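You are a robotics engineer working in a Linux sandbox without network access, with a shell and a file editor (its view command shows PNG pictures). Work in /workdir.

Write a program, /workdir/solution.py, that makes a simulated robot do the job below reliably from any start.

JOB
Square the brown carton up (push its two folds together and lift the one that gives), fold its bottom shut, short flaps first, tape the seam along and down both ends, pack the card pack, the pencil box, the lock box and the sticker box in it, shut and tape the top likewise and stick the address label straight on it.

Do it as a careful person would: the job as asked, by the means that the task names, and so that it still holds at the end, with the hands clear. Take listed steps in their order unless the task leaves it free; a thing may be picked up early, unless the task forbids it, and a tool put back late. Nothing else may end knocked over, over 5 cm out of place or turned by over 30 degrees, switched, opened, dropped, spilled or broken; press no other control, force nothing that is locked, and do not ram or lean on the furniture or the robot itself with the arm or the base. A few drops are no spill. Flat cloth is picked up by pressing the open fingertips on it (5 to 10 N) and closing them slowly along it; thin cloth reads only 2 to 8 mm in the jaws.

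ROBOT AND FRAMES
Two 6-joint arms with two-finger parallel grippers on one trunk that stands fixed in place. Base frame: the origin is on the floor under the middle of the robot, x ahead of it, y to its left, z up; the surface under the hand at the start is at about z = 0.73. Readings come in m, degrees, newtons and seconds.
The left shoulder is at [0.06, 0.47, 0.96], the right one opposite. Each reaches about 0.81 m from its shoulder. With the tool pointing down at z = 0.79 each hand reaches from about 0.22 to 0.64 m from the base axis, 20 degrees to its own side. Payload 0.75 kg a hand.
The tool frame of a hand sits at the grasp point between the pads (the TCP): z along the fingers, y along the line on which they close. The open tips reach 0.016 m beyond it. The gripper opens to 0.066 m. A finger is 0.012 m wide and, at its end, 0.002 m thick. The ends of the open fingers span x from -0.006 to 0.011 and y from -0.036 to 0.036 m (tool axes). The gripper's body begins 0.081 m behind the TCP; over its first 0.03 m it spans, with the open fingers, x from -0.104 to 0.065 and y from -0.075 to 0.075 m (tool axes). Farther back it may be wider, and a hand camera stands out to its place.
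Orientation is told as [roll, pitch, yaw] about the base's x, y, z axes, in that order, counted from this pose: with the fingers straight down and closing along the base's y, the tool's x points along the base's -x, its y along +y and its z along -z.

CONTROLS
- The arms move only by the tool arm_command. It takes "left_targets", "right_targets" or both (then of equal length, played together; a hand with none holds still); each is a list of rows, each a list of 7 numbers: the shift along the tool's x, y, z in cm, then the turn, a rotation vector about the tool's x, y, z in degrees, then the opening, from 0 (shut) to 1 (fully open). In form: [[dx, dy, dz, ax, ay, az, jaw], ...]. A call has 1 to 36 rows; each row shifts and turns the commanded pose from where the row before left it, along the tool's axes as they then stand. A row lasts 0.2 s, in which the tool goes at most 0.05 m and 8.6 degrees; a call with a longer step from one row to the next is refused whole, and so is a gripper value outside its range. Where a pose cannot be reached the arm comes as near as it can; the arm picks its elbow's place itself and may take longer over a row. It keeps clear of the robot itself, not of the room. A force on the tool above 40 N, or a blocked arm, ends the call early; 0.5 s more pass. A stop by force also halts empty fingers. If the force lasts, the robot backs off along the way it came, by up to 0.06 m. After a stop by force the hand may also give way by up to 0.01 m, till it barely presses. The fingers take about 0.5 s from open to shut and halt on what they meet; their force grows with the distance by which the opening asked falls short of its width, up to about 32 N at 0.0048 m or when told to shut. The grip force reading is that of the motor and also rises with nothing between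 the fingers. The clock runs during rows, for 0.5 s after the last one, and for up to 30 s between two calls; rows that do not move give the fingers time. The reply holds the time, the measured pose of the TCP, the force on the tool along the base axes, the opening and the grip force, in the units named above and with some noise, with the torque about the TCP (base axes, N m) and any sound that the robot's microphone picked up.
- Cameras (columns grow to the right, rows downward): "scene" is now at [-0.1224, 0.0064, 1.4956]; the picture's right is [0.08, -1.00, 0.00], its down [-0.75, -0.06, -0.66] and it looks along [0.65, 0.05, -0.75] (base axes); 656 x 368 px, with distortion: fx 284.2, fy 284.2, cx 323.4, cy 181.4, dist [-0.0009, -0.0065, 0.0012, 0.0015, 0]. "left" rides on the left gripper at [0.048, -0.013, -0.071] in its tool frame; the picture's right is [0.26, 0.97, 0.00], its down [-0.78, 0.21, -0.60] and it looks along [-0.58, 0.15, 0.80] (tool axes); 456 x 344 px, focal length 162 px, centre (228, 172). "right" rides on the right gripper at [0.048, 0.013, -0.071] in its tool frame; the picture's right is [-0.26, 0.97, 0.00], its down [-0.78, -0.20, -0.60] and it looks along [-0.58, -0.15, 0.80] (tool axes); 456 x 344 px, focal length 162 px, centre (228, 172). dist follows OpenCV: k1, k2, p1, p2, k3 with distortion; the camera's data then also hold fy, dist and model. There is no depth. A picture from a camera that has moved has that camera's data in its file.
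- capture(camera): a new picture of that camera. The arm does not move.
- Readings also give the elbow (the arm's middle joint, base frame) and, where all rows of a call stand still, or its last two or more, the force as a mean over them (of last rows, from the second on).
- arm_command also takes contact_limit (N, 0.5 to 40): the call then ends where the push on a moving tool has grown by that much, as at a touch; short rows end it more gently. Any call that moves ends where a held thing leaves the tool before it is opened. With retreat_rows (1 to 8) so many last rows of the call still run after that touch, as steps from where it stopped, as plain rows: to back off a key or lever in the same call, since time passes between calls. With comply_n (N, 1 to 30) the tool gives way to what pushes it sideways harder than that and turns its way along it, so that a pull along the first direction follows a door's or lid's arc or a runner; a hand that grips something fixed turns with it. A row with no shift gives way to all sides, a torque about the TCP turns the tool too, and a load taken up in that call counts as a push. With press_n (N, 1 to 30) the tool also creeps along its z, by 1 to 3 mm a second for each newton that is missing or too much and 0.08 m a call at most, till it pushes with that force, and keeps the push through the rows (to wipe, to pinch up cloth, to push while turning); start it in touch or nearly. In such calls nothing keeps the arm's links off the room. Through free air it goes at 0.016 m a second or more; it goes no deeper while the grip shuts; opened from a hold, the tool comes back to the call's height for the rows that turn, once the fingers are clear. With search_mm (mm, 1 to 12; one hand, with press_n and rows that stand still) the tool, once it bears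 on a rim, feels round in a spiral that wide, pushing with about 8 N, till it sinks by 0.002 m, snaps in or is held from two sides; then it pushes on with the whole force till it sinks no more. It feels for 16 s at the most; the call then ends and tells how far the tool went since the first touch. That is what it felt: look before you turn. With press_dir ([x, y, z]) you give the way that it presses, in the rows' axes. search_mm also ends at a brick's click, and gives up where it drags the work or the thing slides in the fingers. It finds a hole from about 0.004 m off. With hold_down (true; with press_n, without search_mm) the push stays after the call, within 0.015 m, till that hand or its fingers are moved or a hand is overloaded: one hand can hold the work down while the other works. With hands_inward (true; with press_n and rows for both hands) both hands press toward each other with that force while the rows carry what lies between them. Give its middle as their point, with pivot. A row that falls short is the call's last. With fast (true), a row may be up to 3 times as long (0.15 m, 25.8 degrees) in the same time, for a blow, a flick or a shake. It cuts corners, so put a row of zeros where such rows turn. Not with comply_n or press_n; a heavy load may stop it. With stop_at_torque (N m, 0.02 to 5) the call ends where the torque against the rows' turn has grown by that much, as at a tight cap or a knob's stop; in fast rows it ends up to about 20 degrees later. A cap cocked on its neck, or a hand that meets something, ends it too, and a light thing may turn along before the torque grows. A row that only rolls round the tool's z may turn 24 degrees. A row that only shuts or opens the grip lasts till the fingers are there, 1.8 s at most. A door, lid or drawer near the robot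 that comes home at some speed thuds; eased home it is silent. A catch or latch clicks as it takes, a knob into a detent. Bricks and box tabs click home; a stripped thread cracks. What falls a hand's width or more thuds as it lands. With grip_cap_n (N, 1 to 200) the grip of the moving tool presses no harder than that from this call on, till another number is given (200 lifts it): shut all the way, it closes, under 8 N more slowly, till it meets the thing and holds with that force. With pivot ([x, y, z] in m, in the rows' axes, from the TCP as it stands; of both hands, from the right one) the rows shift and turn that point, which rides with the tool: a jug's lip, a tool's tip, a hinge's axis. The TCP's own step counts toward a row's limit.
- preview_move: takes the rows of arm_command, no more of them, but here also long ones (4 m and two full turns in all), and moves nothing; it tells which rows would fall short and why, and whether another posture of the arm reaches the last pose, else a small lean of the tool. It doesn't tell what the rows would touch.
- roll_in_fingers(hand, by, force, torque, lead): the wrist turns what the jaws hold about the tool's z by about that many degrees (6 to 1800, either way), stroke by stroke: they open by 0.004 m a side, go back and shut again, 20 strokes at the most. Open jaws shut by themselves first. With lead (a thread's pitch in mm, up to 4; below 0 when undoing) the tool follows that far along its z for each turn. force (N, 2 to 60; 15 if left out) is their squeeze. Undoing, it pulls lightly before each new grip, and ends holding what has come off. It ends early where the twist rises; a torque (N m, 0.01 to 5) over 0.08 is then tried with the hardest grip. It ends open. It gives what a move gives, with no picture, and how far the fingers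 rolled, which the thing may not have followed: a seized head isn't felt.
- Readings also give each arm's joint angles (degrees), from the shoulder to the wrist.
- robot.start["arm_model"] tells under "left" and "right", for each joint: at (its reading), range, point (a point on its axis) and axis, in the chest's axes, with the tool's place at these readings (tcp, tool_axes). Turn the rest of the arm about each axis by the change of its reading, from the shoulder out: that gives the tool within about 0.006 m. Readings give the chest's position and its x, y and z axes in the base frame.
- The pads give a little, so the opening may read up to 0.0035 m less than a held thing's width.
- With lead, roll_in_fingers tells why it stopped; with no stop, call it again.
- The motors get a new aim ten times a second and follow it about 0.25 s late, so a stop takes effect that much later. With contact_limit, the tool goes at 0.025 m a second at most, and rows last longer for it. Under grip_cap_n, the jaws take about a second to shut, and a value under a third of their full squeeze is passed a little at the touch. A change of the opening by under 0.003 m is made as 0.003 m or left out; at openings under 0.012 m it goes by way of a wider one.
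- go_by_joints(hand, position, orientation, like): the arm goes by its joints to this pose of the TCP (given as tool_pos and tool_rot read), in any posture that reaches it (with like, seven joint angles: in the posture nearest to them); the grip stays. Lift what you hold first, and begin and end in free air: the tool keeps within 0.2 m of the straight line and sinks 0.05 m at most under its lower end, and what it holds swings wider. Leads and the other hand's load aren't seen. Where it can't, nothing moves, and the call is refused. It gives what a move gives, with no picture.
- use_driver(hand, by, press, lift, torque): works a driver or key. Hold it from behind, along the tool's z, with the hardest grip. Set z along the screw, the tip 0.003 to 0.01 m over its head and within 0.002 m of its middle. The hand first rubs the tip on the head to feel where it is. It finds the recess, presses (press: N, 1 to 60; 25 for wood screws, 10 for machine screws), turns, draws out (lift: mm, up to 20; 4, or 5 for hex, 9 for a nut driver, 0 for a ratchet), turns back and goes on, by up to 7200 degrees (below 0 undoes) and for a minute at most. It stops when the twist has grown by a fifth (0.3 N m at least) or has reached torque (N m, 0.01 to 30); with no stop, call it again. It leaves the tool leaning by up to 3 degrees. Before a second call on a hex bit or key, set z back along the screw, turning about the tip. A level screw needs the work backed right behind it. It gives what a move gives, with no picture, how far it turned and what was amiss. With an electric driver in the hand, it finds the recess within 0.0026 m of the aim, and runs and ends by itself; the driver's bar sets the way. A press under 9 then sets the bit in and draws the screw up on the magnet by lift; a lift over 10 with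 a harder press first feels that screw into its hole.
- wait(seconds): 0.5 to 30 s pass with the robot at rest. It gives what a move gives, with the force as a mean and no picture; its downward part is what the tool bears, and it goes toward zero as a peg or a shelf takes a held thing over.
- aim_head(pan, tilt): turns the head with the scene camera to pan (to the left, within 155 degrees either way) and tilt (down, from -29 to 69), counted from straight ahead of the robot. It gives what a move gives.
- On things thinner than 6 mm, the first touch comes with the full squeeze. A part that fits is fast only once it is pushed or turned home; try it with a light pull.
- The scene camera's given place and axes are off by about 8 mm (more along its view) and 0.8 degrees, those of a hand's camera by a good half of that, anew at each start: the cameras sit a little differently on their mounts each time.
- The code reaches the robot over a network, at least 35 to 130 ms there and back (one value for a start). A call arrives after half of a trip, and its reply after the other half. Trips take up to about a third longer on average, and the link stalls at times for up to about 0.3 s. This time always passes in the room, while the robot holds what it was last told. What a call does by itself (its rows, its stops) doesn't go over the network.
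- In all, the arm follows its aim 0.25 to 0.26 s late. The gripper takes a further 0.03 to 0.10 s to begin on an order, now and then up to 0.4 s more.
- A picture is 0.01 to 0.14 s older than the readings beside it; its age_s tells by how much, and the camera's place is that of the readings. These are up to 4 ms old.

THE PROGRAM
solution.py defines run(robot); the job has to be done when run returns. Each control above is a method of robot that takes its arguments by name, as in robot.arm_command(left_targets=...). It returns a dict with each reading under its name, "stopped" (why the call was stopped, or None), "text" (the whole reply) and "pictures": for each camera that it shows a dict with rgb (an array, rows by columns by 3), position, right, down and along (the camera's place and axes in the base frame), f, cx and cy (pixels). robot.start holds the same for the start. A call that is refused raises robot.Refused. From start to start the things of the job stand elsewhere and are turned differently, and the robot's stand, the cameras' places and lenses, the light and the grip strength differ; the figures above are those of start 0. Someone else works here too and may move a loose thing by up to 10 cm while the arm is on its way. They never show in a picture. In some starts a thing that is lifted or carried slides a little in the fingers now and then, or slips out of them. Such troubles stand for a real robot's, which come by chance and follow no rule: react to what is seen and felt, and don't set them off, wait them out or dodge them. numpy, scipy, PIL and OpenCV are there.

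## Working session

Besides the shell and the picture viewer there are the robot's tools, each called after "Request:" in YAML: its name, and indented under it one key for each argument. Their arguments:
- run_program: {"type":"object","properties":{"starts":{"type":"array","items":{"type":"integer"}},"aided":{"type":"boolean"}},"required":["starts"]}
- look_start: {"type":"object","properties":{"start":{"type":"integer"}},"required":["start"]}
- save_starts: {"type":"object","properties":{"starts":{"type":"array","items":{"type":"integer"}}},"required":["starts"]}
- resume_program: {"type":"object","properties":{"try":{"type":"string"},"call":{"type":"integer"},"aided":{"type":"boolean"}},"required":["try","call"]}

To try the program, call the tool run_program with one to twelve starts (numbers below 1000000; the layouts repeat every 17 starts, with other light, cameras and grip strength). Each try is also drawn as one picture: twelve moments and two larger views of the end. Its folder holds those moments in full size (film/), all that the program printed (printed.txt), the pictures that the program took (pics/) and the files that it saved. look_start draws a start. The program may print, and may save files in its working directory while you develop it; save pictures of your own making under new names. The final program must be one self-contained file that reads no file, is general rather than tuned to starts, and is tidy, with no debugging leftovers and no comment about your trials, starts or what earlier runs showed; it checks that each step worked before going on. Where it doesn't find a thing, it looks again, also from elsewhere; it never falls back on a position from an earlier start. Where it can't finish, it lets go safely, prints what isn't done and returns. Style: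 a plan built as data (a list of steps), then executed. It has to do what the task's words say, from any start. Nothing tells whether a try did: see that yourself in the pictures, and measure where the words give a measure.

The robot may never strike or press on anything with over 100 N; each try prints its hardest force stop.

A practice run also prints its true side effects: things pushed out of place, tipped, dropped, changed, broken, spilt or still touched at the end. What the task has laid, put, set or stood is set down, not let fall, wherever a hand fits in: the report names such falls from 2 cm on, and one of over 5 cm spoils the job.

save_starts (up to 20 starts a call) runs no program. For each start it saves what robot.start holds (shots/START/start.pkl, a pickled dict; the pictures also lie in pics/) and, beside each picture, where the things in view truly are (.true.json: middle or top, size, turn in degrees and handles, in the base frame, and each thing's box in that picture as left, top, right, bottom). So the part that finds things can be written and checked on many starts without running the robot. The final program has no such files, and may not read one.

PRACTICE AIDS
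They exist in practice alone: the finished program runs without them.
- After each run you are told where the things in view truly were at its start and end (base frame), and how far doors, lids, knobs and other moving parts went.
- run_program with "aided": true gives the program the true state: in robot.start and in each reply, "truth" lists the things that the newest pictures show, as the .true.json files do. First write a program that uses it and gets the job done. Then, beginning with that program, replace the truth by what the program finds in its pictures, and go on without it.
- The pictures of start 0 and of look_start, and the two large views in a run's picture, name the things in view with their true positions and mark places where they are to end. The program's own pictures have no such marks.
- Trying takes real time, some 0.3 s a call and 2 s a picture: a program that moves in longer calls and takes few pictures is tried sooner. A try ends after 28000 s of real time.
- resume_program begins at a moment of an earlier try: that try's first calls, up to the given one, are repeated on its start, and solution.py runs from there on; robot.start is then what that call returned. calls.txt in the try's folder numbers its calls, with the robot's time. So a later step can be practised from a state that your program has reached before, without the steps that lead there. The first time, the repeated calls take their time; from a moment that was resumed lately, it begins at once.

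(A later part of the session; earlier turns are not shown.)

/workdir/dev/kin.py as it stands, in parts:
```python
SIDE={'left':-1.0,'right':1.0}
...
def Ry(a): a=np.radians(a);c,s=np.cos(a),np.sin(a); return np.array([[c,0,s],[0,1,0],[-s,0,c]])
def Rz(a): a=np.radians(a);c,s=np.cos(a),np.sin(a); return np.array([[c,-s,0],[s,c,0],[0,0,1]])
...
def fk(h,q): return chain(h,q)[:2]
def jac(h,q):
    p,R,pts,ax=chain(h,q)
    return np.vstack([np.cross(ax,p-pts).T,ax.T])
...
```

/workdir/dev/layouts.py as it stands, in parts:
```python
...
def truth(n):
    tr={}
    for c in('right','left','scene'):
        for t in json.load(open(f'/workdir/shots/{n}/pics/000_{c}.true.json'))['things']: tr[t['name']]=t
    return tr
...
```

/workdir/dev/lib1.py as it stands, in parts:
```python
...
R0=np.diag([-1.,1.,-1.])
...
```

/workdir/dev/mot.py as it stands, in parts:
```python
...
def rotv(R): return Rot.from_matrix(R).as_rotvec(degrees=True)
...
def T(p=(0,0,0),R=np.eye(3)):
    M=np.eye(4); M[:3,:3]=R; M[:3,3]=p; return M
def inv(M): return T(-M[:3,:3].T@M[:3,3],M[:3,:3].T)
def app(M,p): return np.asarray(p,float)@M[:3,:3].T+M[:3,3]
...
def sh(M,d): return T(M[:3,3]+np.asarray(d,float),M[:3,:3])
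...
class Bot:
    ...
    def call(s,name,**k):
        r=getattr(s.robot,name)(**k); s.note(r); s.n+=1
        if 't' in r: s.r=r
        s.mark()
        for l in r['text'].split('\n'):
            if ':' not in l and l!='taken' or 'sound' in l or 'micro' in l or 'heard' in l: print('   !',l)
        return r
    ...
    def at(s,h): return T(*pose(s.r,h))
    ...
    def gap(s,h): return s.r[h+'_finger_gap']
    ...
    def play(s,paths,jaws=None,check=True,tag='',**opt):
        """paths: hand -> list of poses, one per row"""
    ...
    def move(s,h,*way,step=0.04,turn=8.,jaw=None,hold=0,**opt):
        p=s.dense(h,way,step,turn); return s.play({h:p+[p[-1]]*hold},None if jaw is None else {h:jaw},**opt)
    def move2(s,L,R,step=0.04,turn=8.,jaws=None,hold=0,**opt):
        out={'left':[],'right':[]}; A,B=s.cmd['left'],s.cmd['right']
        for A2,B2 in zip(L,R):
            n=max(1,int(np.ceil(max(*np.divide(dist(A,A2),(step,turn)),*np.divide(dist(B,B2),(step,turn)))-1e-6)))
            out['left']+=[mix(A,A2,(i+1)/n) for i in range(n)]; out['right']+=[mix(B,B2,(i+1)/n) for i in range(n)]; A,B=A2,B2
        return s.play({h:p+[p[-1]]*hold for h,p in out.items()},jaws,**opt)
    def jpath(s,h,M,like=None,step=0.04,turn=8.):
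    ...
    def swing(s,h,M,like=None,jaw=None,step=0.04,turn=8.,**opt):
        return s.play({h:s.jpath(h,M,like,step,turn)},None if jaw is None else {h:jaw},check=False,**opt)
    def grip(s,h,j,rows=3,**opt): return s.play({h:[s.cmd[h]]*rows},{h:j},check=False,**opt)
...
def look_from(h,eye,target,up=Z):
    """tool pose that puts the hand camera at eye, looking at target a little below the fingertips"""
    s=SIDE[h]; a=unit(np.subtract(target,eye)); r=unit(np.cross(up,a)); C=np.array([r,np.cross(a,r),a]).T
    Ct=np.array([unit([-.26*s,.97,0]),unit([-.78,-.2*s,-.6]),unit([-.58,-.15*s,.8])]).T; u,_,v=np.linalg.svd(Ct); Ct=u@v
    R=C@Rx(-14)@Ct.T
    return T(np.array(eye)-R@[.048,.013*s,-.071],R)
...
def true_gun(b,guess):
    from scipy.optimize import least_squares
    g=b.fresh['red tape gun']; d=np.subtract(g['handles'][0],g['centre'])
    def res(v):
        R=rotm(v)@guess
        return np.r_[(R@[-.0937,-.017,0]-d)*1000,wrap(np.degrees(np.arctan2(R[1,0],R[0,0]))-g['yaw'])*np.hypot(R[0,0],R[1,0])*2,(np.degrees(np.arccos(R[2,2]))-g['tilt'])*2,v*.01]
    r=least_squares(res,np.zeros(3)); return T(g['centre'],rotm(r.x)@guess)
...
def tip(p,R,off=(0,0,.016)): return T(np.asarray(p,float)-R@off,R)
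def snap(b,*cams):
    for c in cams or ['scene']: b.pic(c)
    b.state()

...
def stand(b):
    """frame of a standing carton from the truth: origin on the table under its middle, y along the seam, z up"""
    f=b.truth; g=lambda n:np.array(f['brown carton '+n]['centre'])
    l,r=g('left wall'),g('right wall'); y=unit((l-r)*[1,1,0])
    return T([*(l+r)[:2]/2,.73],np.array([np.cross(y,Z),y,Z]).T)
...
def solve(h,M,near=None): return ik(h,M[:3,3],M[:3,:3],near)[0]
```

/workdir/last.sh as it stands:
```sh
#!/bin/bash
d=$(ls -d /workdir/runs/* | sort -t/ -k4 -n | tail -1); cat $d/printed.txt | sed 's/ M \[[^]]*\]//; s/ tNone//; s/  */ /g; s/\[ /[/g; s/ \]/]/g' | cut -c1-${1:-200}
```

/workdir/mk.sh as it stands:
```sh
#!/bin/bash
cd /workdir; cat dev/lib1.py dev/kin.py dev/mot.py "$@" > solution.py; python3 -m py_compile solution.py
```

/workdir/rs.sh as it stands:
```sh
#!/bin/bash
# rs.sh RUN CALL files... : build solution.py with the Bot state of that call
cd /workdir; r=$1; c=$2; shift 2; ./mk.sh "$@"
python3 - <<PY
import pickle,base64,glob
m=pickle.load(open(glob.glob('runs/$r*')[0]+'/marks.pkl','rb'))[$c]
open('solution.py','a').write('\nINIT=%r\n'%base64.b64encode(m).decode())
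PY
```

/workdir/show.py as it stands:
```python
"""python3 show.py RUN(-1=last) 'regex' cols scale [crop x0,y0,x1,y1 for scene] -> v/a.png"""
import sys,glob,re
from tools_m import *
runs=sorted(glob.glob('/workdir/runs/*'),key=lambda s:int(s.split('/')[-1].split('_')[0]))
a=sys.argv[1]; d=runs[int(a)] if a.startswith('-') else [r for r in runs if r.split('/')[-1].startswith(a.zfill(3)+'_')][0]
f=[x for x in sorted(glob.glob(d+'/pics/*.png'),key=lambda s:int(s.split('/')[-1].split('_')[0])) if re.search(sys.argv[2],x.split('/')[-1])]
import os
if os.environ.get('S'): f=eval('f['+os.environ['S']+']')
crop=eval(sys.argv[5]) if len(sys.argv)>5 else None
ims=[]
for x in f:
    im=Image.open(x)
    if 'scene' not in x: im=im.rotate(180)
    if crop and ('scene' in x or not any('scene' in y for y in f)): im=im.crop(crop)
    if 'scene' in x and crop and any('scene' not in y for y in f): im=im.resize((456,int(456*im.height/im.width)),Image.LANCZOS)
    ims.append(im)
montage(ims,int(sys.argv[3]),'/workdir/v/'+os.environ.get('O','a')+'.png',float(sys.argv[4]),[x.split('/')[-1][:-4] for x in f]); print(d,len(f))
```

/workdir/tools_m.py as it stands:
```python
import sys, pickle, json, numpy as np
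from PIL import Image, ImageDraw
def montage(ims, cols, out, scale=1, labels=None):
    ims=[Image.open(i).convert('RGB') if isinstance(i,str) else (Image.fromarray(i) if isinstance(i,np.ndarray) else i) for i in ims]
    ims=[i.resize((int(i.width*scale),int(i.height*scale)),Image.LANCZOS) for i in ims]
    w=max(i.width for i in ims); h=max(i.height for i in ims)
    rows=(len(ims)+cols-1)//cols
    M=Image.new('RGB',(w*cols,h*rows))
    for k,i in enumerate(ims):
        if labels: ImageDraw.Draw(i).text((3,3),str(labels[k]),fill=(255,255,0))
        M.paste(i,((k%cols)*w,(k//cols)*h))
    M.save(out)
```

```bash
cd /workdir; cat >> dev/mot.py <<'E'
GIVE=np.array([.6,.22,.3,.9,.35,2.5])
def loaded(b,h,M,F,at=(0,0,0)):
    """command that leaves the tool at M while the force F acts on it at the tool point `at`"""
    q=solve(h,M,b.q(h)); F=np.asarray(F,float)
    return T(*fk(h,q-GIVE*(jac(h,q).T@np.r_[F,np.cross(M[:3,:3]@at,F)])))
E
cat > dev/e27.py <<'E'
def body(b):
    S=stand(b); hz=.168
    def P(be,back=0):
        return S@T([-.075,0,hz],Ry(be))@T([-.002,.093+back,.05],Rz(-90)@Ry(-72)@R0)
    b.swing('left',P(0,.06),jaw=.6); b.move('left',P(0),step=.012,tag='in'); snap(b,'left','scene')
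    b.grip('left',0,tag='pinch'); snap(b)
    b.move('left',*[P(x) for x in range(5,41,5)],tag='roll'); snap(b)
    b.move('left',*[P(x) for x in range(45,81,5)],tag='roll'); snap(b,'left','scene')
    b.move('left',*[P(x) for x in range(70,39,-10)],turn=5,tag='back'); b.grip('left',.4); b.move('left',P(40,.06),step=.015); 
    b.move('left',sh(b.cmd['left'],[0,.1,.08])); snap(b)
    S=stand(b); print('S',S[:3,3],rotv(S[:3,:3]))
    L=lambda x,z,F=0,p=17:loaded(b,'left',S@tip([x,.035,hz+z],Ry(90-p)@R0,(-.006,0,.016)),[0,0,F])
    b.swing('left',L(-.045,.10),jaw=.6); snap(b,'left','scene')
    b.move('left',L(-.045,.07),L(-.045,.045,10),step=.008,tag='press'); snap(b)
    b.move('left',L(-.04,.02,14),step=.008,tag='press'); snap(b)
    b.move('left',L(-.035,.004,18),step=.008,tag='press'); snap(b,'left','scene')
    b.swing('right',look_from('right',app(S,[-.2,.1,.22]),app(S,[0,0,.16]))); snap(b,'right')
    b.move('left',L(-.035,.004,24),step=.008,tag='press'); snap(b,'right','scene')
    b.move('right',sh(b.cmd['right'],[0,-.1,.05])); b.call('aim_head',pan=-25,tilt=50); snap(b)
    g=b.truth['red tape gun']; G=T(g['centre'],Rz(g['yaw']))
    H=T([-0.052,-0.017,-0.002],Ry(-20)@R0@Rz(180))
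    b.swing('right',sh(G@H,[0,0,.1]),jaw=1,tag='over'); b.move('right',G@H,step=.012,tag='down'); b.grip('right',0,tag='grip'); snap(b,'right','scene')
    b.move('right',sh(G@H,[.02,0,.1]),sh(G@H,[.03,0,.2]),step=.012,tag='lift'); snap(b,'right','scene')
    H=T([-0.052,-0.017,-0.002],Ry(-30)@R0@Rz(180))
    G=true_gun(b,(b.at('right')@inv(H))[:3,:3]); H=inv(G)@b.at('right'); print('H',H[:3,3],rotv(H[:3,:3]@Rz(180)@R0)); b.mem['H']=H; b.mem['S']=S; b.call('aim_head',pan=-8,tilt=50); snap(b)
E
./rs.sh 040 178 dev/e27.py
```

```text
(no output)
```

Request:
resume_program:
  try: "040_start12"
  call: 178
  aided: true

```text
start 12: the program ran to its end; ended at 293 s after 6 calls; force stops 0; side effects: parcel front bottom is still touched; picture: runs/041_start12/film.png
truly, at the start (base frame, m): card pack middle [0.282, 0.125, 0.742], turned -87.0 degrees; brown carton inside top [0.347, -0.075, 0.808], turned -90.0 degrees; pencil box middle [0.469, 0.301, 0.739], turned 163.0 degrees; lock box middle [0.365, 0.3, 0.746], turned 152.0 degrees; sticker box middle [0.468, 0.176, 0.744], turned 128.0 degrees; address label middle [0.53, 0.16, 0.806], turned -90.0 degrees; brown carton left bottom flap middle [0.307, -0.045, 0.738], turned to 0.0 degrees (shut 90.0, open 0.0); brown carton front bottom flap middle [0.303, -0.075, 0.732], turned to 0.0 degrees (shut 90.0, open 0.0); brown carton left wall middle [0.387, -0.045, 0.738], turned to 2.0 degrees (shut 90.0, open 0.0); brown carton back bottom flap middle [0.303, -0.225, 0.741], turned to 0.0 degrees (shut 90.0, open 0.0); brown carton back wall middle [0.387, -0.225, 0.741], turned to 178.0 degrees (shut 90.0, open 0.0); brown carton left top flap middle [0.467, -0.045, 0.738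], turned to 0.0 degrees (shut 90.0, open 0.0); brown carton front top flap middle [0.471, -0.075, 0.732], turned to 0.0 degrees (shut 90.0, open 0.0); label feeder middle [0.583, 0.16, 0.767], turned -90.0 degrees; brown carton back top flap middle [0.471, -0.225, 0.741], turned to 0.0 degrees (shut 90.0, open 0.0)
truly, at the end (base frame, m): brown carton middle [0.345, -0.12, 0.851], turned -26.0 degrees; card pack middle [0.281, 0.13, 0.742], turned -85.0 degrees; brown carton inside top [0.379, -0.051, 0.891], turned -26.0 degrees; pencil box middle [0.469, 0.301, 0.739], turned 163.0 degrees; lock box middle [0.365, 0.3, 0.746], turned 152.0 degrees; sticker box middle [0.471, 0.181, 0.744], turned 128.0 degrees; address label middle [0.53, 0.16, 0.806], turned -90.0 degrees; brown carton left bottom flap middle [0.316, -0.019, 0.895], turned to 87.2 degrees (shut 90.0, open 0.0); brown carton front bottom flap middle [0.346, -0.119, 0.935], turned to 1.4 degrees (shut 90.0, open 0.0); brown carton left wall middle [0.281, -0.003, 0.851], turned to 91.2 degrees (shut 90.0, open 0.0); brown carton back bottom flap middle [0.4, 0.0, 0.928], turned to 35.6 degrees (shut 90.0, open 0.0); brown carton right bottom flap middle [0.439, -0.081, 0.898], turned to 83.6 degrees (shut 90.0, open 0.0); brown carton left top flap middle [0.28, -0.003, 0.772], turned to -1.3 degrees (shut 90.0, open 0.0); brown carton front top flap middle [0.345, -0.12, 0.768], turned to -0.1 degrees (shut 90.0, open 0.0); brown carton back wall middle [0.409, 0.02, 0.851], turned to 88.8 degrees (shut 90.0, open 0.0); brown carton right wall middle [0.474, -0.096, 0.851], turned to 91.2 degrees (shut 90.0, open 0.0)
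truly, parts that move: brown carton left bottom flap turns from 90 (shut) to 0 (open) degrees: 0 at the start, 0 to 87.3 on the way, 87.2 at the end; brown carton front bottom flap turns from 90 (shut) to 0 (open) degrees: 0 at the start, -0.2 to 3.1 on the way, 1.4 at the end; brown carton left wall turns from 90 (shut) to 0 (open) degrees: 2 at the start, 2 to 91.3 on the way, 91.2 at the end; brown carton back bottom flap turns from 90 (shut) to 0 (open) degrees: 0 at the start, 0 to 36.5 on the way, 35.6 at the end; brown carton back wall turns from 90 (shut) to 0 (open) degrees: 178 at the start, 88.7 to 178 on the way, 88.8 at the end; brown carton left top flap turns from 90 (shut) to 0 (open) degrees: 0 at the start, -1.3 to 0 on the way, -1.3 at the end; brown carton front top flap turns from 90 (shut) to 0 (open) degrees: 0 at the start, -0.1 to 1.6 on the way, -0.1 at the end; brown carton back top flap turns from 90 (shut) to 0 (open) degrees: 0 at the start, 0 to 0 on the way, 0 at the end
ft',*[P(x) for x in range(5,41,5)],tag='roll'); snap(b)
    ~~~~~~^^^^^^^^^^^^^^^^^^^^^^^^^^^^^^^^^^^^^^^^^^^^^^^^^^
  File "solution.py", line 144, in move
    p=s.dense(h,way,step,turn); return s.play({h:p+[p[-1]]*hold},None if jaw is None else {h:jaw},**opt)
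                                       ~~~~~~^^^^^^^^^^^^^^^^^^^^^^^^^^^^^^^^^^^^^^^^^^^^^^^^^^^^^^^^^^^
  File "solution.py", line 109, in play
    if m<0: raise Unreachable(f'{h} {tag} row {i}/{n} {M[:3,3]} {q2} {m:.1f}')
            ^^^^^^^^^^^^^^^^^^^^^^^^^^^^^^^^^^^^^^^^^^^^^^^^^^^^^^^^^^^^^^^^^^
<run_path>.Unreachable: left roll row 7/8 [ 0.272 -0.053  0.938] [  81.433   28.063  106.797 -116.759   47.851  180.771] -5.8
real 12
```

```bash
cd /workdir; ./last.sh 150; S=1: python3 show.py -1 'scene|left|right' 5 0.8 '[190,30,470,250]'
```

```text
#179 289s l at 206,-52,950 err 1,3,1 F 0,6,2 gap 40.0 q 93,30,98,-89,62,122
#180 291s in l at 256,-81,951 err -2,1,3 F -1,6,1 gap 40.0 q 87,34,90,-91,56,118
 TRUE BBF=36 LBF=87 LW=91 RBF=84 carton[0.343, -0.124, 0.851] y-27.0 t90 inside[0.377, -0.056, 0.891] y-27.0 t
#183 292s pinch l at 256,-82,950 err -2,-0,2 F -1,8,1 gap 2.2 q 87,34,89,-91,56,118
 TRUE BBF=36 LBF=87 LW=91 RBF=84 carton[0.345, -0.12, 0.851] y-26.0 t90 inside[0.379, -0.051, 0.891] y-26.0 t
Traceback (most recent call last):
 File "solution.py", line 181, in run
 try: body(b)
 ~~~~^^^
 File "solution.py", line 233, in body
 b.move('left',*[P(x) for x in range(5,41,5)],tag='roll'); snap(b)
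 ~~~~~~^^^^^^^^^^^^^^^^^^^^^^^^^^^^^^^^^^^^^^^^^^^^^^^^^^
 File "solution.py", line 144, in move
 p=s.dense(h,way,step,turn); return s.play({h:p+[p[-1]]*hold},None if jaw is None else {h:jaw},**opt)
 ~~~~~~^^^^^^^^^^^^^^^^^^^^^^^^^^^^^^^^^^^^^^^^^^^^^^^^^^^^^^^^^^^
 File "solution.py", line 109, in play
 if m<0: raise Unreachable(f'{h} {tag} row {i}/{n} {M[:3,3]} {q2} {m:.1f}')
 ^^^^^^^^^^^^^^^^^^^^^^^^^^^^^^^^^^^^^^^^^^^^^^^^^^^^^^^^^^^^^^^^^^
<run_path>.Unreachable: left roll row 7/8 [0.272 -0.053 0.938] [81.433 28.063 106.797 -116.759 47.851 180.771] -5.8
real 12 
/workdir/runs/041_start12 3
```

View /workdir/v/a.png

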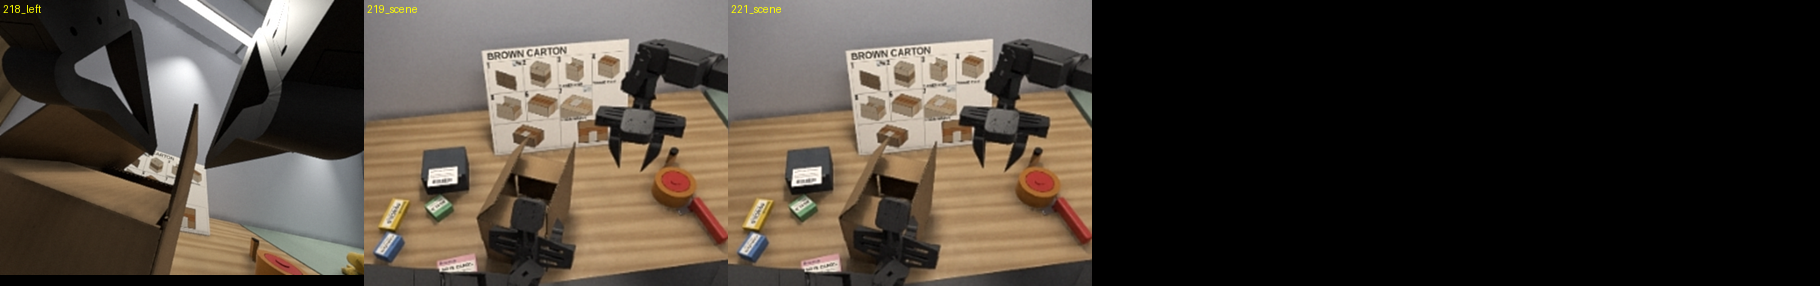

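```bash
cd /workdir; sed -i 's/Rz(-90)@Ry(-72)@R0)/Rz(-90)@Ry(-72)@R0@Rz(180))/' dev/e27.py; ./rs.sh 040 178 dev/e27.py
```

```text
(no output)
```

Request:
resume_program:
  try: "040_start12"
  call: 178
  aided: true

```text
start 12: the program ran to its end; ended at 348 s after 44 calls; force stops 2, the hardest at 43 N; side effects: parcel gun is still touched; parcel back bottom is still touched; picture: runs/042_start12/film.png
truly, at the start (base frame, m): card pack middle [0.282, 0.125, 0.742], turned -87.0 degrees; brown carton inside top [0.347, -0.075, 0.808], turned -90.0 degrees; pencil box middle [0.469, 0.301, 0.739], turned 163.0 degrees; lock box middle [0.365, 0.3, 0.746], turned 152.0 degrees; sticker box middle [0.468, 0.176, 0.744], turned 128.0 degrees; address label middle [0.53, 0.16, 0.806], turned -90.0 degrees; brown carton left bottom flap middle [0.307, -0.045, 0.738], turned to 0.0 degrees (shut 90.0, open 0.0); brown carton front bottom flap middle [0.303, -0.075, 0.732], turned to 0.0 degrees (shut 90.0, open 0.0); brown carton left wall middle [0.387, -0.045, 0.738], turned to 2.0 degrees (shut 90.0, open 0.0); brown carton back bottom flap middle [0.303, -0.225, 0.741], turned to 0.0 degrees (shut 90.0, open 0.0); brown carton back wall middle [0.387, -0.225, 0.741], turned to 178.0 degrees (shut 90.0, open 0.0); brown carton left top flap middle [0.467, -0.045, 0.738], turned to 0.0 degrees (shut 90.0, open 0.0); brown carton front top flap middle [0.471, -0.075, 0.732], turned to 0.0 degrees (shut 90.0, open 0.0); label feeder middle [0.583, 0.16, 0.767], turned -90.0 degrees; brown carton back top flap middle [0.471, -0.225, 0.741], turned to 0.0 degrees (shut 90.0, open 0.0)
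truly, at the end (base frame, m): brown carton middle [0.354, -0.131, 0.863], turned -23.0 degrees; card pack middle [0.281, 0.13, 0.742], turned -85.0 degrees; brown carton inside top [0.385, -0.058, 0.897], turned -23.0 degrees; pencil box middle [0.469, 0.301, 0.739], turned 163.0 degrees; lock box middle [0.365, 0.3, 0.746], turned 152.0 degrees; sticker box middle [0.471, 0.181, 0.744], turned 128.0 degrees; address label middle [0.53, 0.16, 0.806], turned -90.0 degrees; brown carton front bottom flap middle [0.357, -0.125, 0.947], turned to 1.0 degrees (shut 90.0, open 0.0); red tape gun middle [0.415, -0.475, 0.936], turned 10.0 degrees; brown carton left bottom flap middle [0.321, -0.03, 0.9], turned to 87.9 degrees (shut 90.0, open 0.0); brown carton back bottom flap middle [0.402, -0.01, 0.924], turned to 48.7 degrees (shut 90.0, open 0.0); brown carton right bottom flap middle [0.447, -0.084, 0.902], turned to 85.8 degrees (shut 90.0, open 0.0); brown carton left wall middle [0.284, -0.019, 0.857], turned to 91.1 degrees (shut 90.0, open 0.0); brown carton front top flap middle [0.351, -0.138, 0.78], turned to -0.1 degrees (shut 90.0, open 0.0); brown carton left top flap middle [0.281, -0.024, 0.777], turned to -1.2 degrees (shut 90.0, open 0.0); brown carton right top flap middle [0.478, -0.108, 0.778], turned to 0.0 degrees (shut 90.0, open 0.0)
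truly, parts that move: brown carton left bottom flap turns from 90 (shut) to 0 (open) degrees: 0 at the start, 0 to 88.3 on the way, 87.9 at the end; brown carton front bottom flap turns from 90 (shut) to 0 (open) degrees: 0 at the start, 0 to 1.2 on the way, 1 at the end; brown carton left wall turns from 90 (shut) to 0 (open) degrees: 2 at the start, 2 to 91.4 on the way, 91.1 at the end; brown carton back bottom flap turns from 90 (shut) to 0 (open) degrees: 0 at the start, 0 to 55.9 on the way, 48.7 at the end; brown carton back wall turns from 90 (shut) to 0 (open) degrees: 178 at the start, 88.6 to 178 on the way, 88.9 at the end; brown carton left top flap turns from 90 (shut) to 0 (open) degrees: 0 at the start, -1.3 to 0 on the way, -1.2 at the end; brown carton front top flap turns from 90 (shut) to 0 (open) degrees: 0 at the start, -0.1 to 0 on the way, -0.1 at the end; brown carton back top flap turns from 90 (shut) to 0 (open) degrees: 0 at the start, -5 to 1.2 on the way, -4.9 at the end
,760 err 3,5,3 F -0,0,0 gap 65.9 q -10,16,146,100,7,62
#215 341s grip r at 361,-498,760 err 3,3,3 F -2,-1,2 gap 21.8 q -10,16,146,102,7,60
   TRUE  BBF=49 LBF=88 LW=91 RBF=86 carton[0.354, -0.131, 0.864] y-23.0 t95 inside[0.385, -0.057, 0.897] y-23.0 t
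#218 346s lift r at 381,-500,944 err -6,2,-13 F -0,0,-8 gap 21.8 q -10,-12,128,10,48,155
   TRUE  BBF=49 LBF=88 LW=91 RBF=86 carton[0.354, -0.131, 0.863] y-23.0 t95 gun[0.414, -0.474, 0.935] y10.0 t7 inside[0.385, -0.058, 0.897] y-23.0 t
H [-0.038 -0.02   0.005] [  0.529 -24.96   -0.471]
   TRUE  BBF=49 LBF=88 LW=91 RBF=86 carton[0.354, -0.131, 0.863] y-23.0 t95 gun[0.415, -0.475, 0.936] y10.0 t7 inside[0.385, -0.058, 0.897] y-23.0 t
real 89
```

```bash
cd /workdir; ./last.sh 150; S=1: python3 show.py -1 'scene|left|right' 5 0.8 '[190,30,470,250]'
```

```text
#179 288s l at 207,-53,950 err 3,2,2 F 0,6,2 gap 40.0 q 93,30,97,-89,62,-58
#180 289s in l at 256,-81,951 err -2,1,3 F -2,6,1 gap 40.0 q 87,34,90,-91,56,-61
 TRUE BBF=36 LBF=87 LW=91 RBF=84 carton[0.349, -0.143, 0.851] y-22.0 t90 inside[0.377, -0.072, 0.891] y-22.0 t
#183 291s pinch l at 256,-82,950 err -1,0,2 F -1,8,1 gap 0.0 q 87,34,90,-91,56,-61
 TRUE BBF=36 LBF=87 LW=91 RBF=84 carton[0.349, -0.143, 0.851] y-22.0 t90 inside[0.377, -0.072, 0.891] y-22.0 t
#185 294s roll l at 271,-56,932 err -1,-4,-6 F 1,-7,-3 gap 0.0 q 82,29,106,-116,48,-1
 TRUE BBF=36 LBF=87 LW=91 RBF=84 carton[0.349, -0.143, 0.851] y-22.0 t90 inside[0.377, -0.072, 0.891] y-22.0 t
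#187 296s roll l at 281,-42,916 err -0,-5,8 F -0,-2,3 gap 0.0 q 78,34,113,-141,61,60
 TRUE BBF=36 LBF=87 LW=91 RBF=84 carton[0.349, -0.143, 0.851] y-22.0 t90 inside[0.377, -0.072, 0.891] y-22.0 t
#190 299s back l at 276,-50,927 err 3,3,-11 F 0,1,-3 gap 0.0 q 81,29,107,-117,48,1
#191 300s l at 275,-50,927 err 3,2,-11 F 0,-0,-4 gap 25.9 q 81,29,107,-117,48,0
#192 302s l at 222,-28,934 err 3,-3,-4 F 0,-5,-4 gap 25.9 q 88,25,114,-113,54,2
#193 303s l at 221,70,1019 err 3,-4,2 F 1,-5,-1 gap 25.9 q 88,-1,132,-108,52,-6
 TRUE BBF=36 LBF=87 LW=91 RBF=84 carton[0.348, -0.142, 0.851] y-22.0 t90 inside[0.377, -0.071, 0.891] y-22.0 t
S [0.376 -0.071 0.73] [0. 0. 67.751]
#195 311s l at 328,-86,1009 err -3,0,1 F -6,6,-0 gap 40.0 q 48,37,72,80,61,77
 TRUE BBF=35 LBF=87 LW=91 RBF=84 carton[0.349, -0.142, 0.851] y-23.0 t90 inside[0.379, -0.071, 0.891] y-23.0 t
#198 314s press l at 330,-87,951 err 1,-6,21 F -1,0,11 gap 40.0 q 48,42,74,83,60,69
 TRUE BBF=49 LBF=88 LW=91 RBF=86 carton[0.353, -0.133, 0.859] y-23.0 t93 inside[0.384, -0.06, 0.895] y-23.0 t
#200 316s press l at 327,-88,950 err -1,-13,54 F -2,2,28 gap 40.7 q 48,42,75,85,60,65
 TRUE BBF=48 LBF=88 LW=91 RBF=86 carton[0.352, -0.134, 0.857] y-23.0 t92 inside[0.383, -0.062, 0.894] y-23.0 t
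 STOP stopped in row 4 (left hand): the force on the tool passed its limit at 40 N (the readings
#202 318s press l at 327,-87,950 err 0,0,0 F -0,1,4 gap 41.1 q 48,42,75,86,61,63
 TRUE BBF=54 LBF=88 LW=91 RBF=86 carton[0.352, -0.137, 0.871] y-23.0 t97 inside[0.384, -0.062, 0.9] y-23.0 t
#205 324s r at 276,-159,945 err 3,2,-1 F 2,3,-0 gap 39.2 q 65,-10,142,-93,20,94
 TRUE BBF=50 BTF=-3 LBF=88 LW=91 RBF=86 carton[0.352, -0.136, 0.865] y-23.0 t95 inside[0.383, -0.063, 0.898] y-23.0 t
 STOP stopped in row 12 (left hand): the force on the tool passed its limit at 43 N (the reading
#207 328s press l at 330,-82,948 err 0,0,0 F 0,1,3 gap 40.7 q 47,42,76,86,61,62
 TRUE BBF=56 LBF=88 LW=91 RBF=86 carton[0.355, -0.13, 0.874] y-23.0 t99 inside[0.386, -0.055, 0.902] y-23.0 t
#210 329s r at 275,-258,998 err 1,2,2 F 3,3,1 gap 39.2 q 49,-37,150,-24,16,14
 TRUE BBF=54 LBF=88 LW=91 RBF=86 carton[0.355, -0.131, 0.872] y-23.0 t98 inside[0.386, -0.055, 0.901] y-23.0 t
#213 337s over r at 353,-495,856 err -4,6,-1 F -4,3,0 gap 65.9 q -10,-6,144,18,25,145
#214 340s down r at 361,-497,760 err 3,5,3 F -0,0,0 gap 65.9 q -10,16,146,100,7,62
#215 341s grip r at 361,-498,760 err 3,3,3 F -2,-1,2 gap 21.8 q -10,16,146,102,7,60
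 TRUE BBF=49 LBF=88 LW=91 RBF=86 carton[0.354, -0.131, 0.864] y-23.0 t95 inside[0.385, -0.057, 0.897] y-23.0 t
#218 346s lift r at 381,-500,944 err -6,2,-13 F -0,0,-8 gap 21.8 q -10,-12,128,10,48,155
 TRUE BBF=49 LBF=88 LW=91 RBF=86 carton[0.354, -0.131, 0.863] y-23.0 t95 gun[0.414, -0.474, 0.935] y10.0 t7 inside[0.385, -0.058, 0.897] y-23.0 t
H [-0.038 -0.02 0.005] [0.529 -24.96 -0.471]
 TRUE BBF=49 LBF=88 LW=91 RBF=86 carton[0.354, -0.131, 0.863] y-23.0 t95 gun[0.415, -0.475, 0.936] y10.0 t7 inside[0.385, -0.058, 0.897] y-23.0 t
real 89 
/workdir/runs/042_start12 22
```

View /workdir/v/a.png

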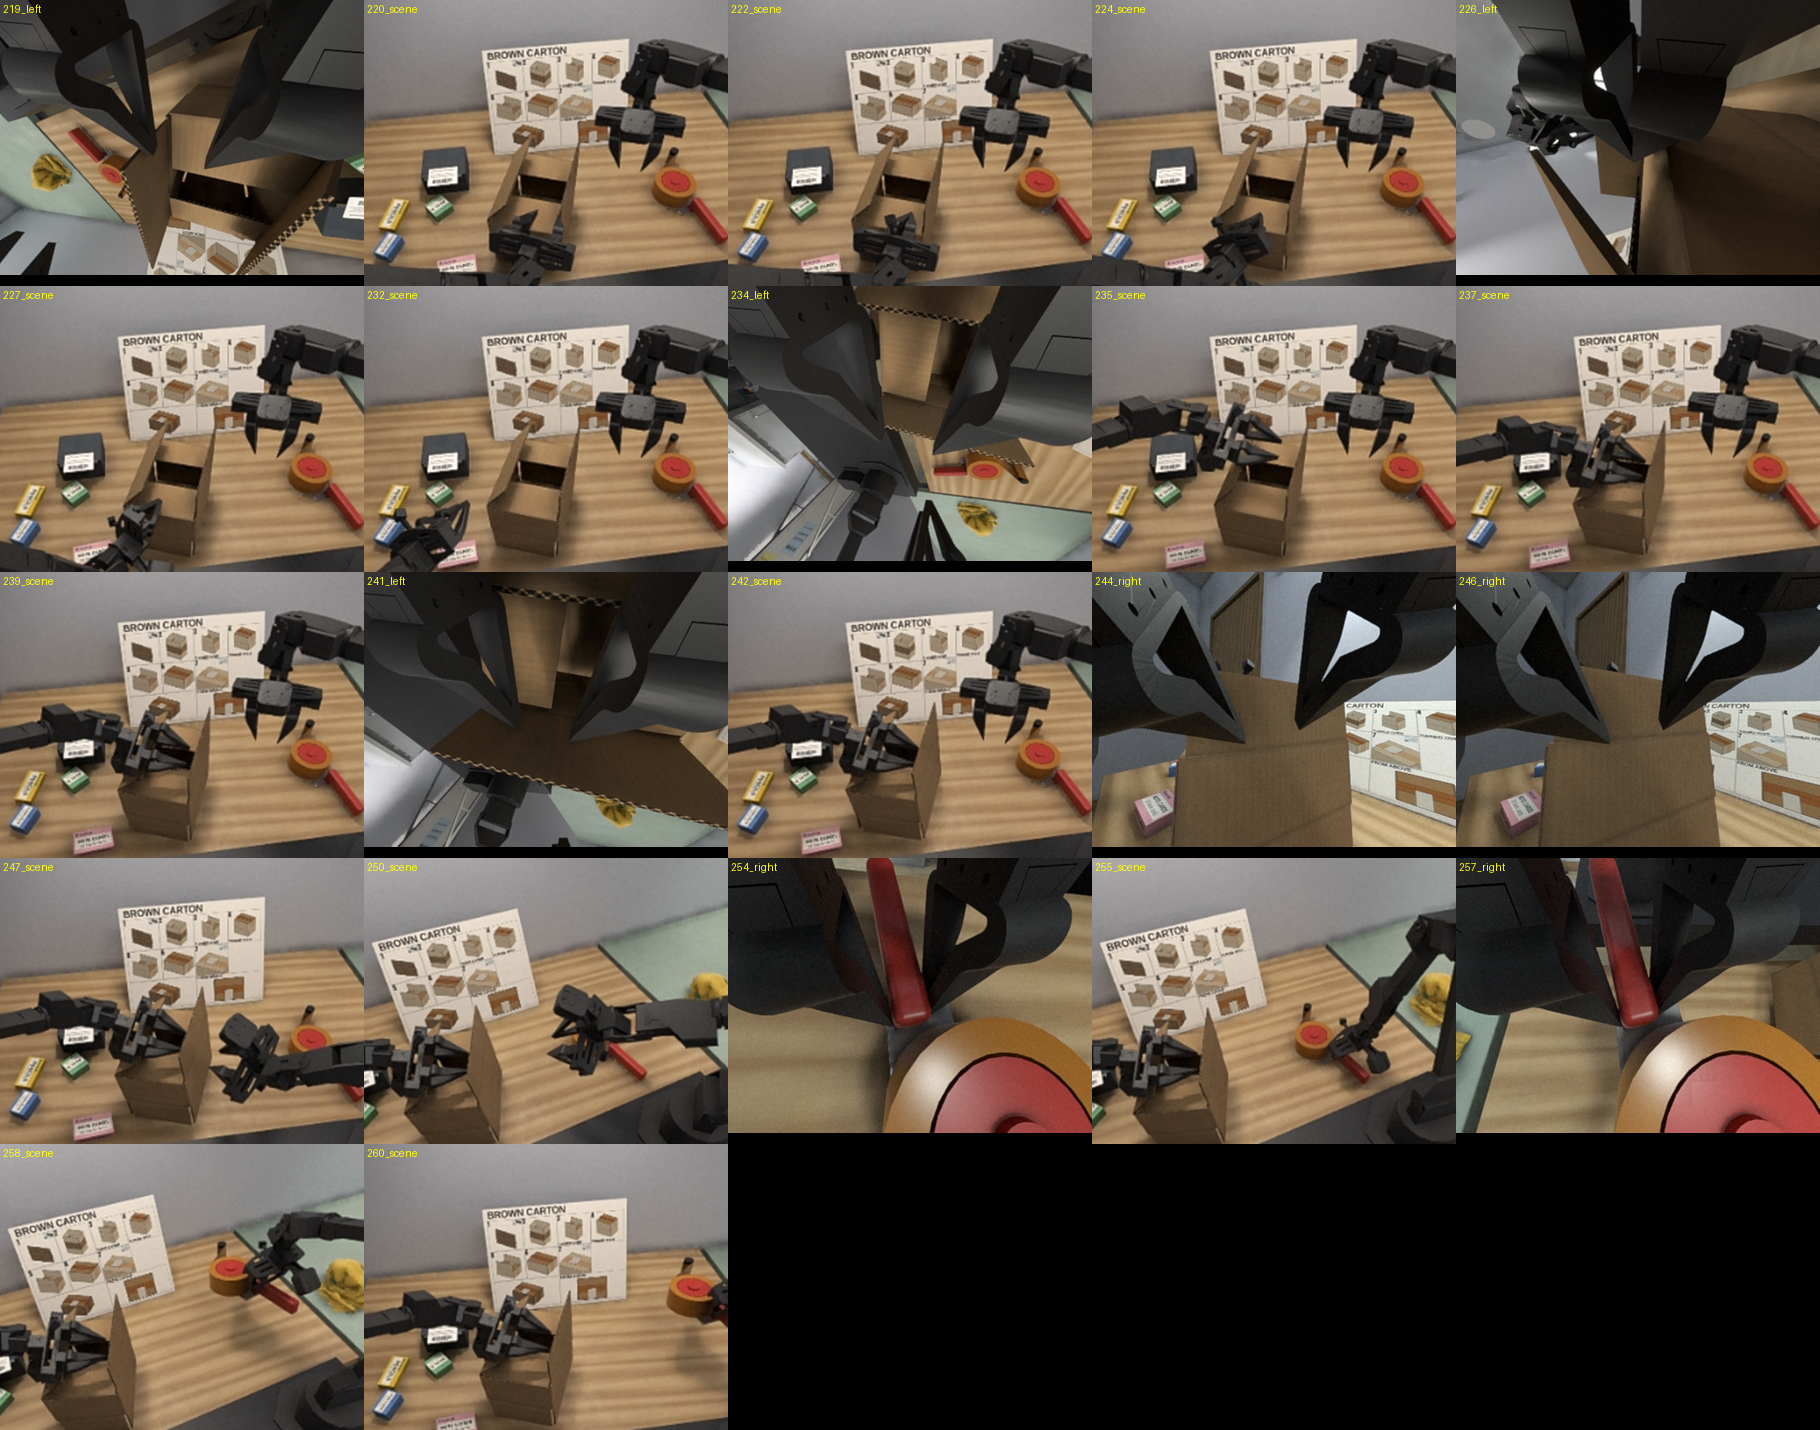

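```bash
cd /workdir; cat > dev/e27.py <<'E'
def body(b):
    S=stand(b); hz=.168
    def P(be,back=0):
        return S@T([-.075,0,hz],Ry(be))@T([-.002,.093+back,.05],Rz(-90)@Ry(-72)@R0@Rz(180))
    b.swing('left',sh(P(0,.07),[-.02,.08,.06]),jaw=.7); b.move('left',P(0,.07),step=.02); b.move('left',P(0),step=.012,tag='in'); snap(b,'left','scene')
    b.grip('left',0,tag='pinch'); snap(b)
    if b.gap('left')<.001: return
    b.move('left',*[P(x) for x in range(5,41,5)],tag='roll'); snap(b)
    b.move('left',*[P(x) for x in range(45,81,5)],tag='roll'); snap(b,'left','scene')
    b.move('left',*[P(x) for x in range(70,39,-10)],turn=5,tag='back'); b.grip('left',.4); b.move('left',P(40,.06),step=.015); 
    b.move('left',sh(b.cmd['left'],[0,.1,.08])); snap(b)
    S=stand(b); print('S',S[:3,3],rotv(S[:3,:3]))
    def F(h,al,p,r=.056,off=0,y=.03,f=0):
        s=-SIDE[h]; R=Ry(90-p)@R0 if s>0 else Ry(p-90)@R0@Rz(180)
        return loaded(b,h,S@tip(np.array([s*.075,y,hz])+Ry(-s*al)@[s*(.004+off),0,r],R,(-.006*np.clip(al/60,0,1),0,.016)),S[:3,:3]@Ry(-s*al)@[s*f,0,0])
    b.play({h:b.jpath(h,sh(F(h,38,40,off=.04),[0,0,.03])) for h in SIDE},{'left':.7,'right':.7}); snap(b,'left','scene')
    b.move2([F('left',38,40)],[F('right',38,45)],step=.012,tag='in'); snap(b)
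    for a0,a1 in((38,60),(60,75),(75,90)):
        fs=np.linspace(a0,a1,5)[1:]
        b.move2([F('left',a,np.interp(a,[38,90],[40,28]),f=(a-30)/6) for a in fs],[F('right',a,50,r=np.interp(a,[60,90],[.056,.045]),f=(a-30)/6) for a in fs],step=.012,tag='fold'); snap(b)
    snap(b,'left','right')
    L=lambda x,z,F=0,p=28:loaded(b,'left',S@tip([x,.03,hz+z],Ry(90-p)@R0,(-.006,0,.016)),[0,0,F])
    b.move('left',L(.015,.012,8),L(-.018,.012,8),L(-.018,.004,16),step=.005,tag='over'); snap(b,'left','scene')
    b.move('right',sh(b.cmd['right'],[0,-.02,.07]),step=.012); snap(b,'left','scene')
    b.move('left',L(-.018,.004,22),step=.005,tag='more'); snap(b,'left','scene')
    b.move('right',sh(b.cmd['right'],[0,-.15,.05])); b.call('aim_head',pan=-25,tilt=50); snap(b)
    g=b.truth['red tape gun']; G=T(g['centre'],Rz(g['yaw']))
    H=T([-0.056,-0.017,-0.002],Ry(-20)@R0@Rz(180))
    b.swing('right',sh(G@H,[0,0,.1]),jaw=1,tag='over'); b.move('right',G@H,step=.012,tag='down'); b.grip('right',0,tag='grip')
    b.move('right',sh(G@H,[.02,0,.1]),sh(G@H,[.03,0,.2]),step=.012,tag='lift'); snap(b)
    H=T([-0.052,-0.017,-0.002],Ry(-30)@R0@Rz(180))
    G=true_gun(b,(b.at('right')@inv(H))[:3,:3]); H=inv(G)@b.at('right'); print('H',H[:3,3],rotv(H[:3,:3]@Rz(180)@R0)); b.mem['H']=H; b.mem['S']=S; b.call('aim_head',pan=-8,tilt=50); snap(b)
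E
./rs.sh 040 178 dev/e27.py
```

```text
(no output)
```

Request:
resume_program:
  try: "040_start12"
  call: 178
  aided: true

```text
start 12: the program ran to its end; ended at 343 s after 49 calls; force stops 0; side effects: parcel back bottom is still touched; parcel front bottom is still touched; parcel gun is still touched; parcel gun does not stay where it was left; picture: runs/043_start12/film.png
truly, at the start (base frame, m): card pack middle [0.282, 0.125, 0.742], turned -87.0 degrees; brown carton inside top [0.347, -0.075, 0.808], turned -90.0 degrees; pencil box middle [0.469, 0.301, 0.739], turned 163.0 degrees; lock box middle [0.365, 0.3, 0.746], turned 152.0 degrees; sticker box middle [0.468, 0.176, 0.744], turned 128.0 degrees; address label middle [0.53, 0.16, 0.806], turned -90.0 degrees; brown carton left bottom flap middle [0.307, -0.045, 0.738], turned to 0.0 degrees (shut 90.0, open 0.0); brown carton front bottom flap middle [0.303, -0.075, 0.732], turned to 0.0 degrees (shut 90.0, open 0.0); brown carton left wall middle [0.387, -0.045, 0.738], turned to 2.0 degrees (shut 90.0, open 0.0); brown carton back bottom flap middle [0.303, -0.225, 0.741], turned to 0.0 degrees (shut 90.0, open 0.0); brown carton back wall middle [0.387, -0.225, 0.741], turned to 178.0 degrees (shut 90.0, open 0.0); brown carton left top flap middle [0.467, -0.045, 0.738], turned to 0.0 degrees (shut 90.0, open 0.0); brown carton front top flap middle [0.471, -0.075, 0.732], turned to 0.0 degrees (shut 90.0, open 0.0); label feeder middle [0.583, 0.16, 0.767], turned -90.0 degrees; brown carton back top flap middle [0.471, -0.225, 0.741], turned to 0.0 degrees (shut 90.0, open 0.0)
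truly, at the end (base frame, m): brown carton middle [0.356, -0.115, 0.851], turned -23.0 degrees; card pack middle [0.281, 0.13, 0.742], turned -85.0 degrees; brown carton inside top [0.386, -0.045, 0.891], turned -23.0 degrees; pencil box middle [0.469, 0.301, 0.739], turned 163.0 degrees; lock box middle [0.365, 0.3, 0.746], turned 152.0 degrees; sticker box middle [0.471, 0.181, 0.744], turned 128.0 degrees; address label middle [0.53, 0.16, 0.806], turned -90.0 degrees; brown carton back bottom flap middle [0.401, -0.009, 0.898], turned to 89.3 degrees (shut 90.0, open 0.0); brown carton left bottom flap middle [0.323, -0.017, 0.893], turned to 90.0 degrees (shut 90.0, open 0.0); brown carton front bottom flap middle [0.371, -0.08, 0.897], turned to 90.3 degrees (shut 90.0, open 0.0); red tape gun middle [0.414, -0.472, 0.927], turned 11.0 degrees; brown carton back wall middle [0.416, 0.026, 0.851], turned to 89.9 degrees (shut 90.0, open 0.0); brown carton left wall middle [0.288, -0.002, 0.851], turned to 90.1 degrees (shut 90.0, open 0.0); brown carton left top flap middle [0.287, -0.002, 0.771], turned to -1.2 degrees (shut 90.0, open 0.0); brown carton front top flap middle [0.357, -0.113, 0.768], turned to 4.2 degrees (shut 90.0, open 0.0); brown carton right top flap middle [0.484, -0.086, 0.771], turned to 0.0 degrees (shut 90.0, open 0.0)
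truly, parts that move: brown carton left bottom flap turns from 90 (shut) to 0 (open) degrees: 0 at the start, 0 to 90 on the way, 90 at the end; brown carton front bottom flap turns from 90 (shut) to 0 (open) degrees: 0 at the start, 0 to 90.3 on the way, 90.3 at the end; brown carton left wall turns from 90 (shut) to 0 (open) degrees: 2 at the start, 2 to 91.3 on the way, 90.1 at the end; brown carton back bottom flap turns from 90 (shut) to 0 (open) degrees: 0 at the start, 0 to 89.3 on the way, 89.3 at the end; brown carton back wall turns from 90 (shut) to 0 (open) degrees: 178 at the start, 88.7 to 178 on the way, 89.9 at the end; brown carton left top flap turns from 90 (shut) to 0 (open) degrees: 0 at the start, -1.3 to 0 on the way, -1.2 at the end; brown carton front top flap turns from 90 (shut) to 0 (open) degrees: 0 at the start, -0.3 to 4.4 on the way, 4.2 at the end; brown carton back top flap turns from 90 (shut) to 0 (open) degrees: 0 at the start, -2.2 to 2.4 on the way, -1.9 at the end
0 err 2,6,3 F 0,-0,2 gap 65.9 q -11,-7,144,21,25,141
#222 336s down r at 356,-496,758 err 3,7,1 F -0,-1,2 gap 65.9 q -10,16,146,106,8,54
#223 337s grip r at 356,-497,757 err 2,5,-0 F -1,-0,-0 gap 22.2 q -10,17,146,107,8,55
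#224 341s lift r at 376,-500,943 err -7,3,-14 F 0,-1,-8 gap 21.8 q -10,-13,129,11,48,154
   TRUE  BBF=89 BTF=-2 FBF=90 LBF=90 LW=90 RBF=90 carton[0.356, -0.115, 0.851] y-23.0 t90 gun[0.413, -0.472, 0.929] y11.0 t18 inside[0.386, -0.045, 0.891] y-23.0 t
H [-0.043 -0.02   0.001] [ -0.167 -36.209  -0.038]
   TRUE  BBF=89 BTF=-2 FBF=90 LBF=90 LW=90 RBF=90 carton[0.356, -0.115, 0.851] y-23.0 t90 gun[0.414, -0.472, 0.927] y11.0 t21 inside[0.386, -0.045, 0.891] y-23.0 t
real 90
```

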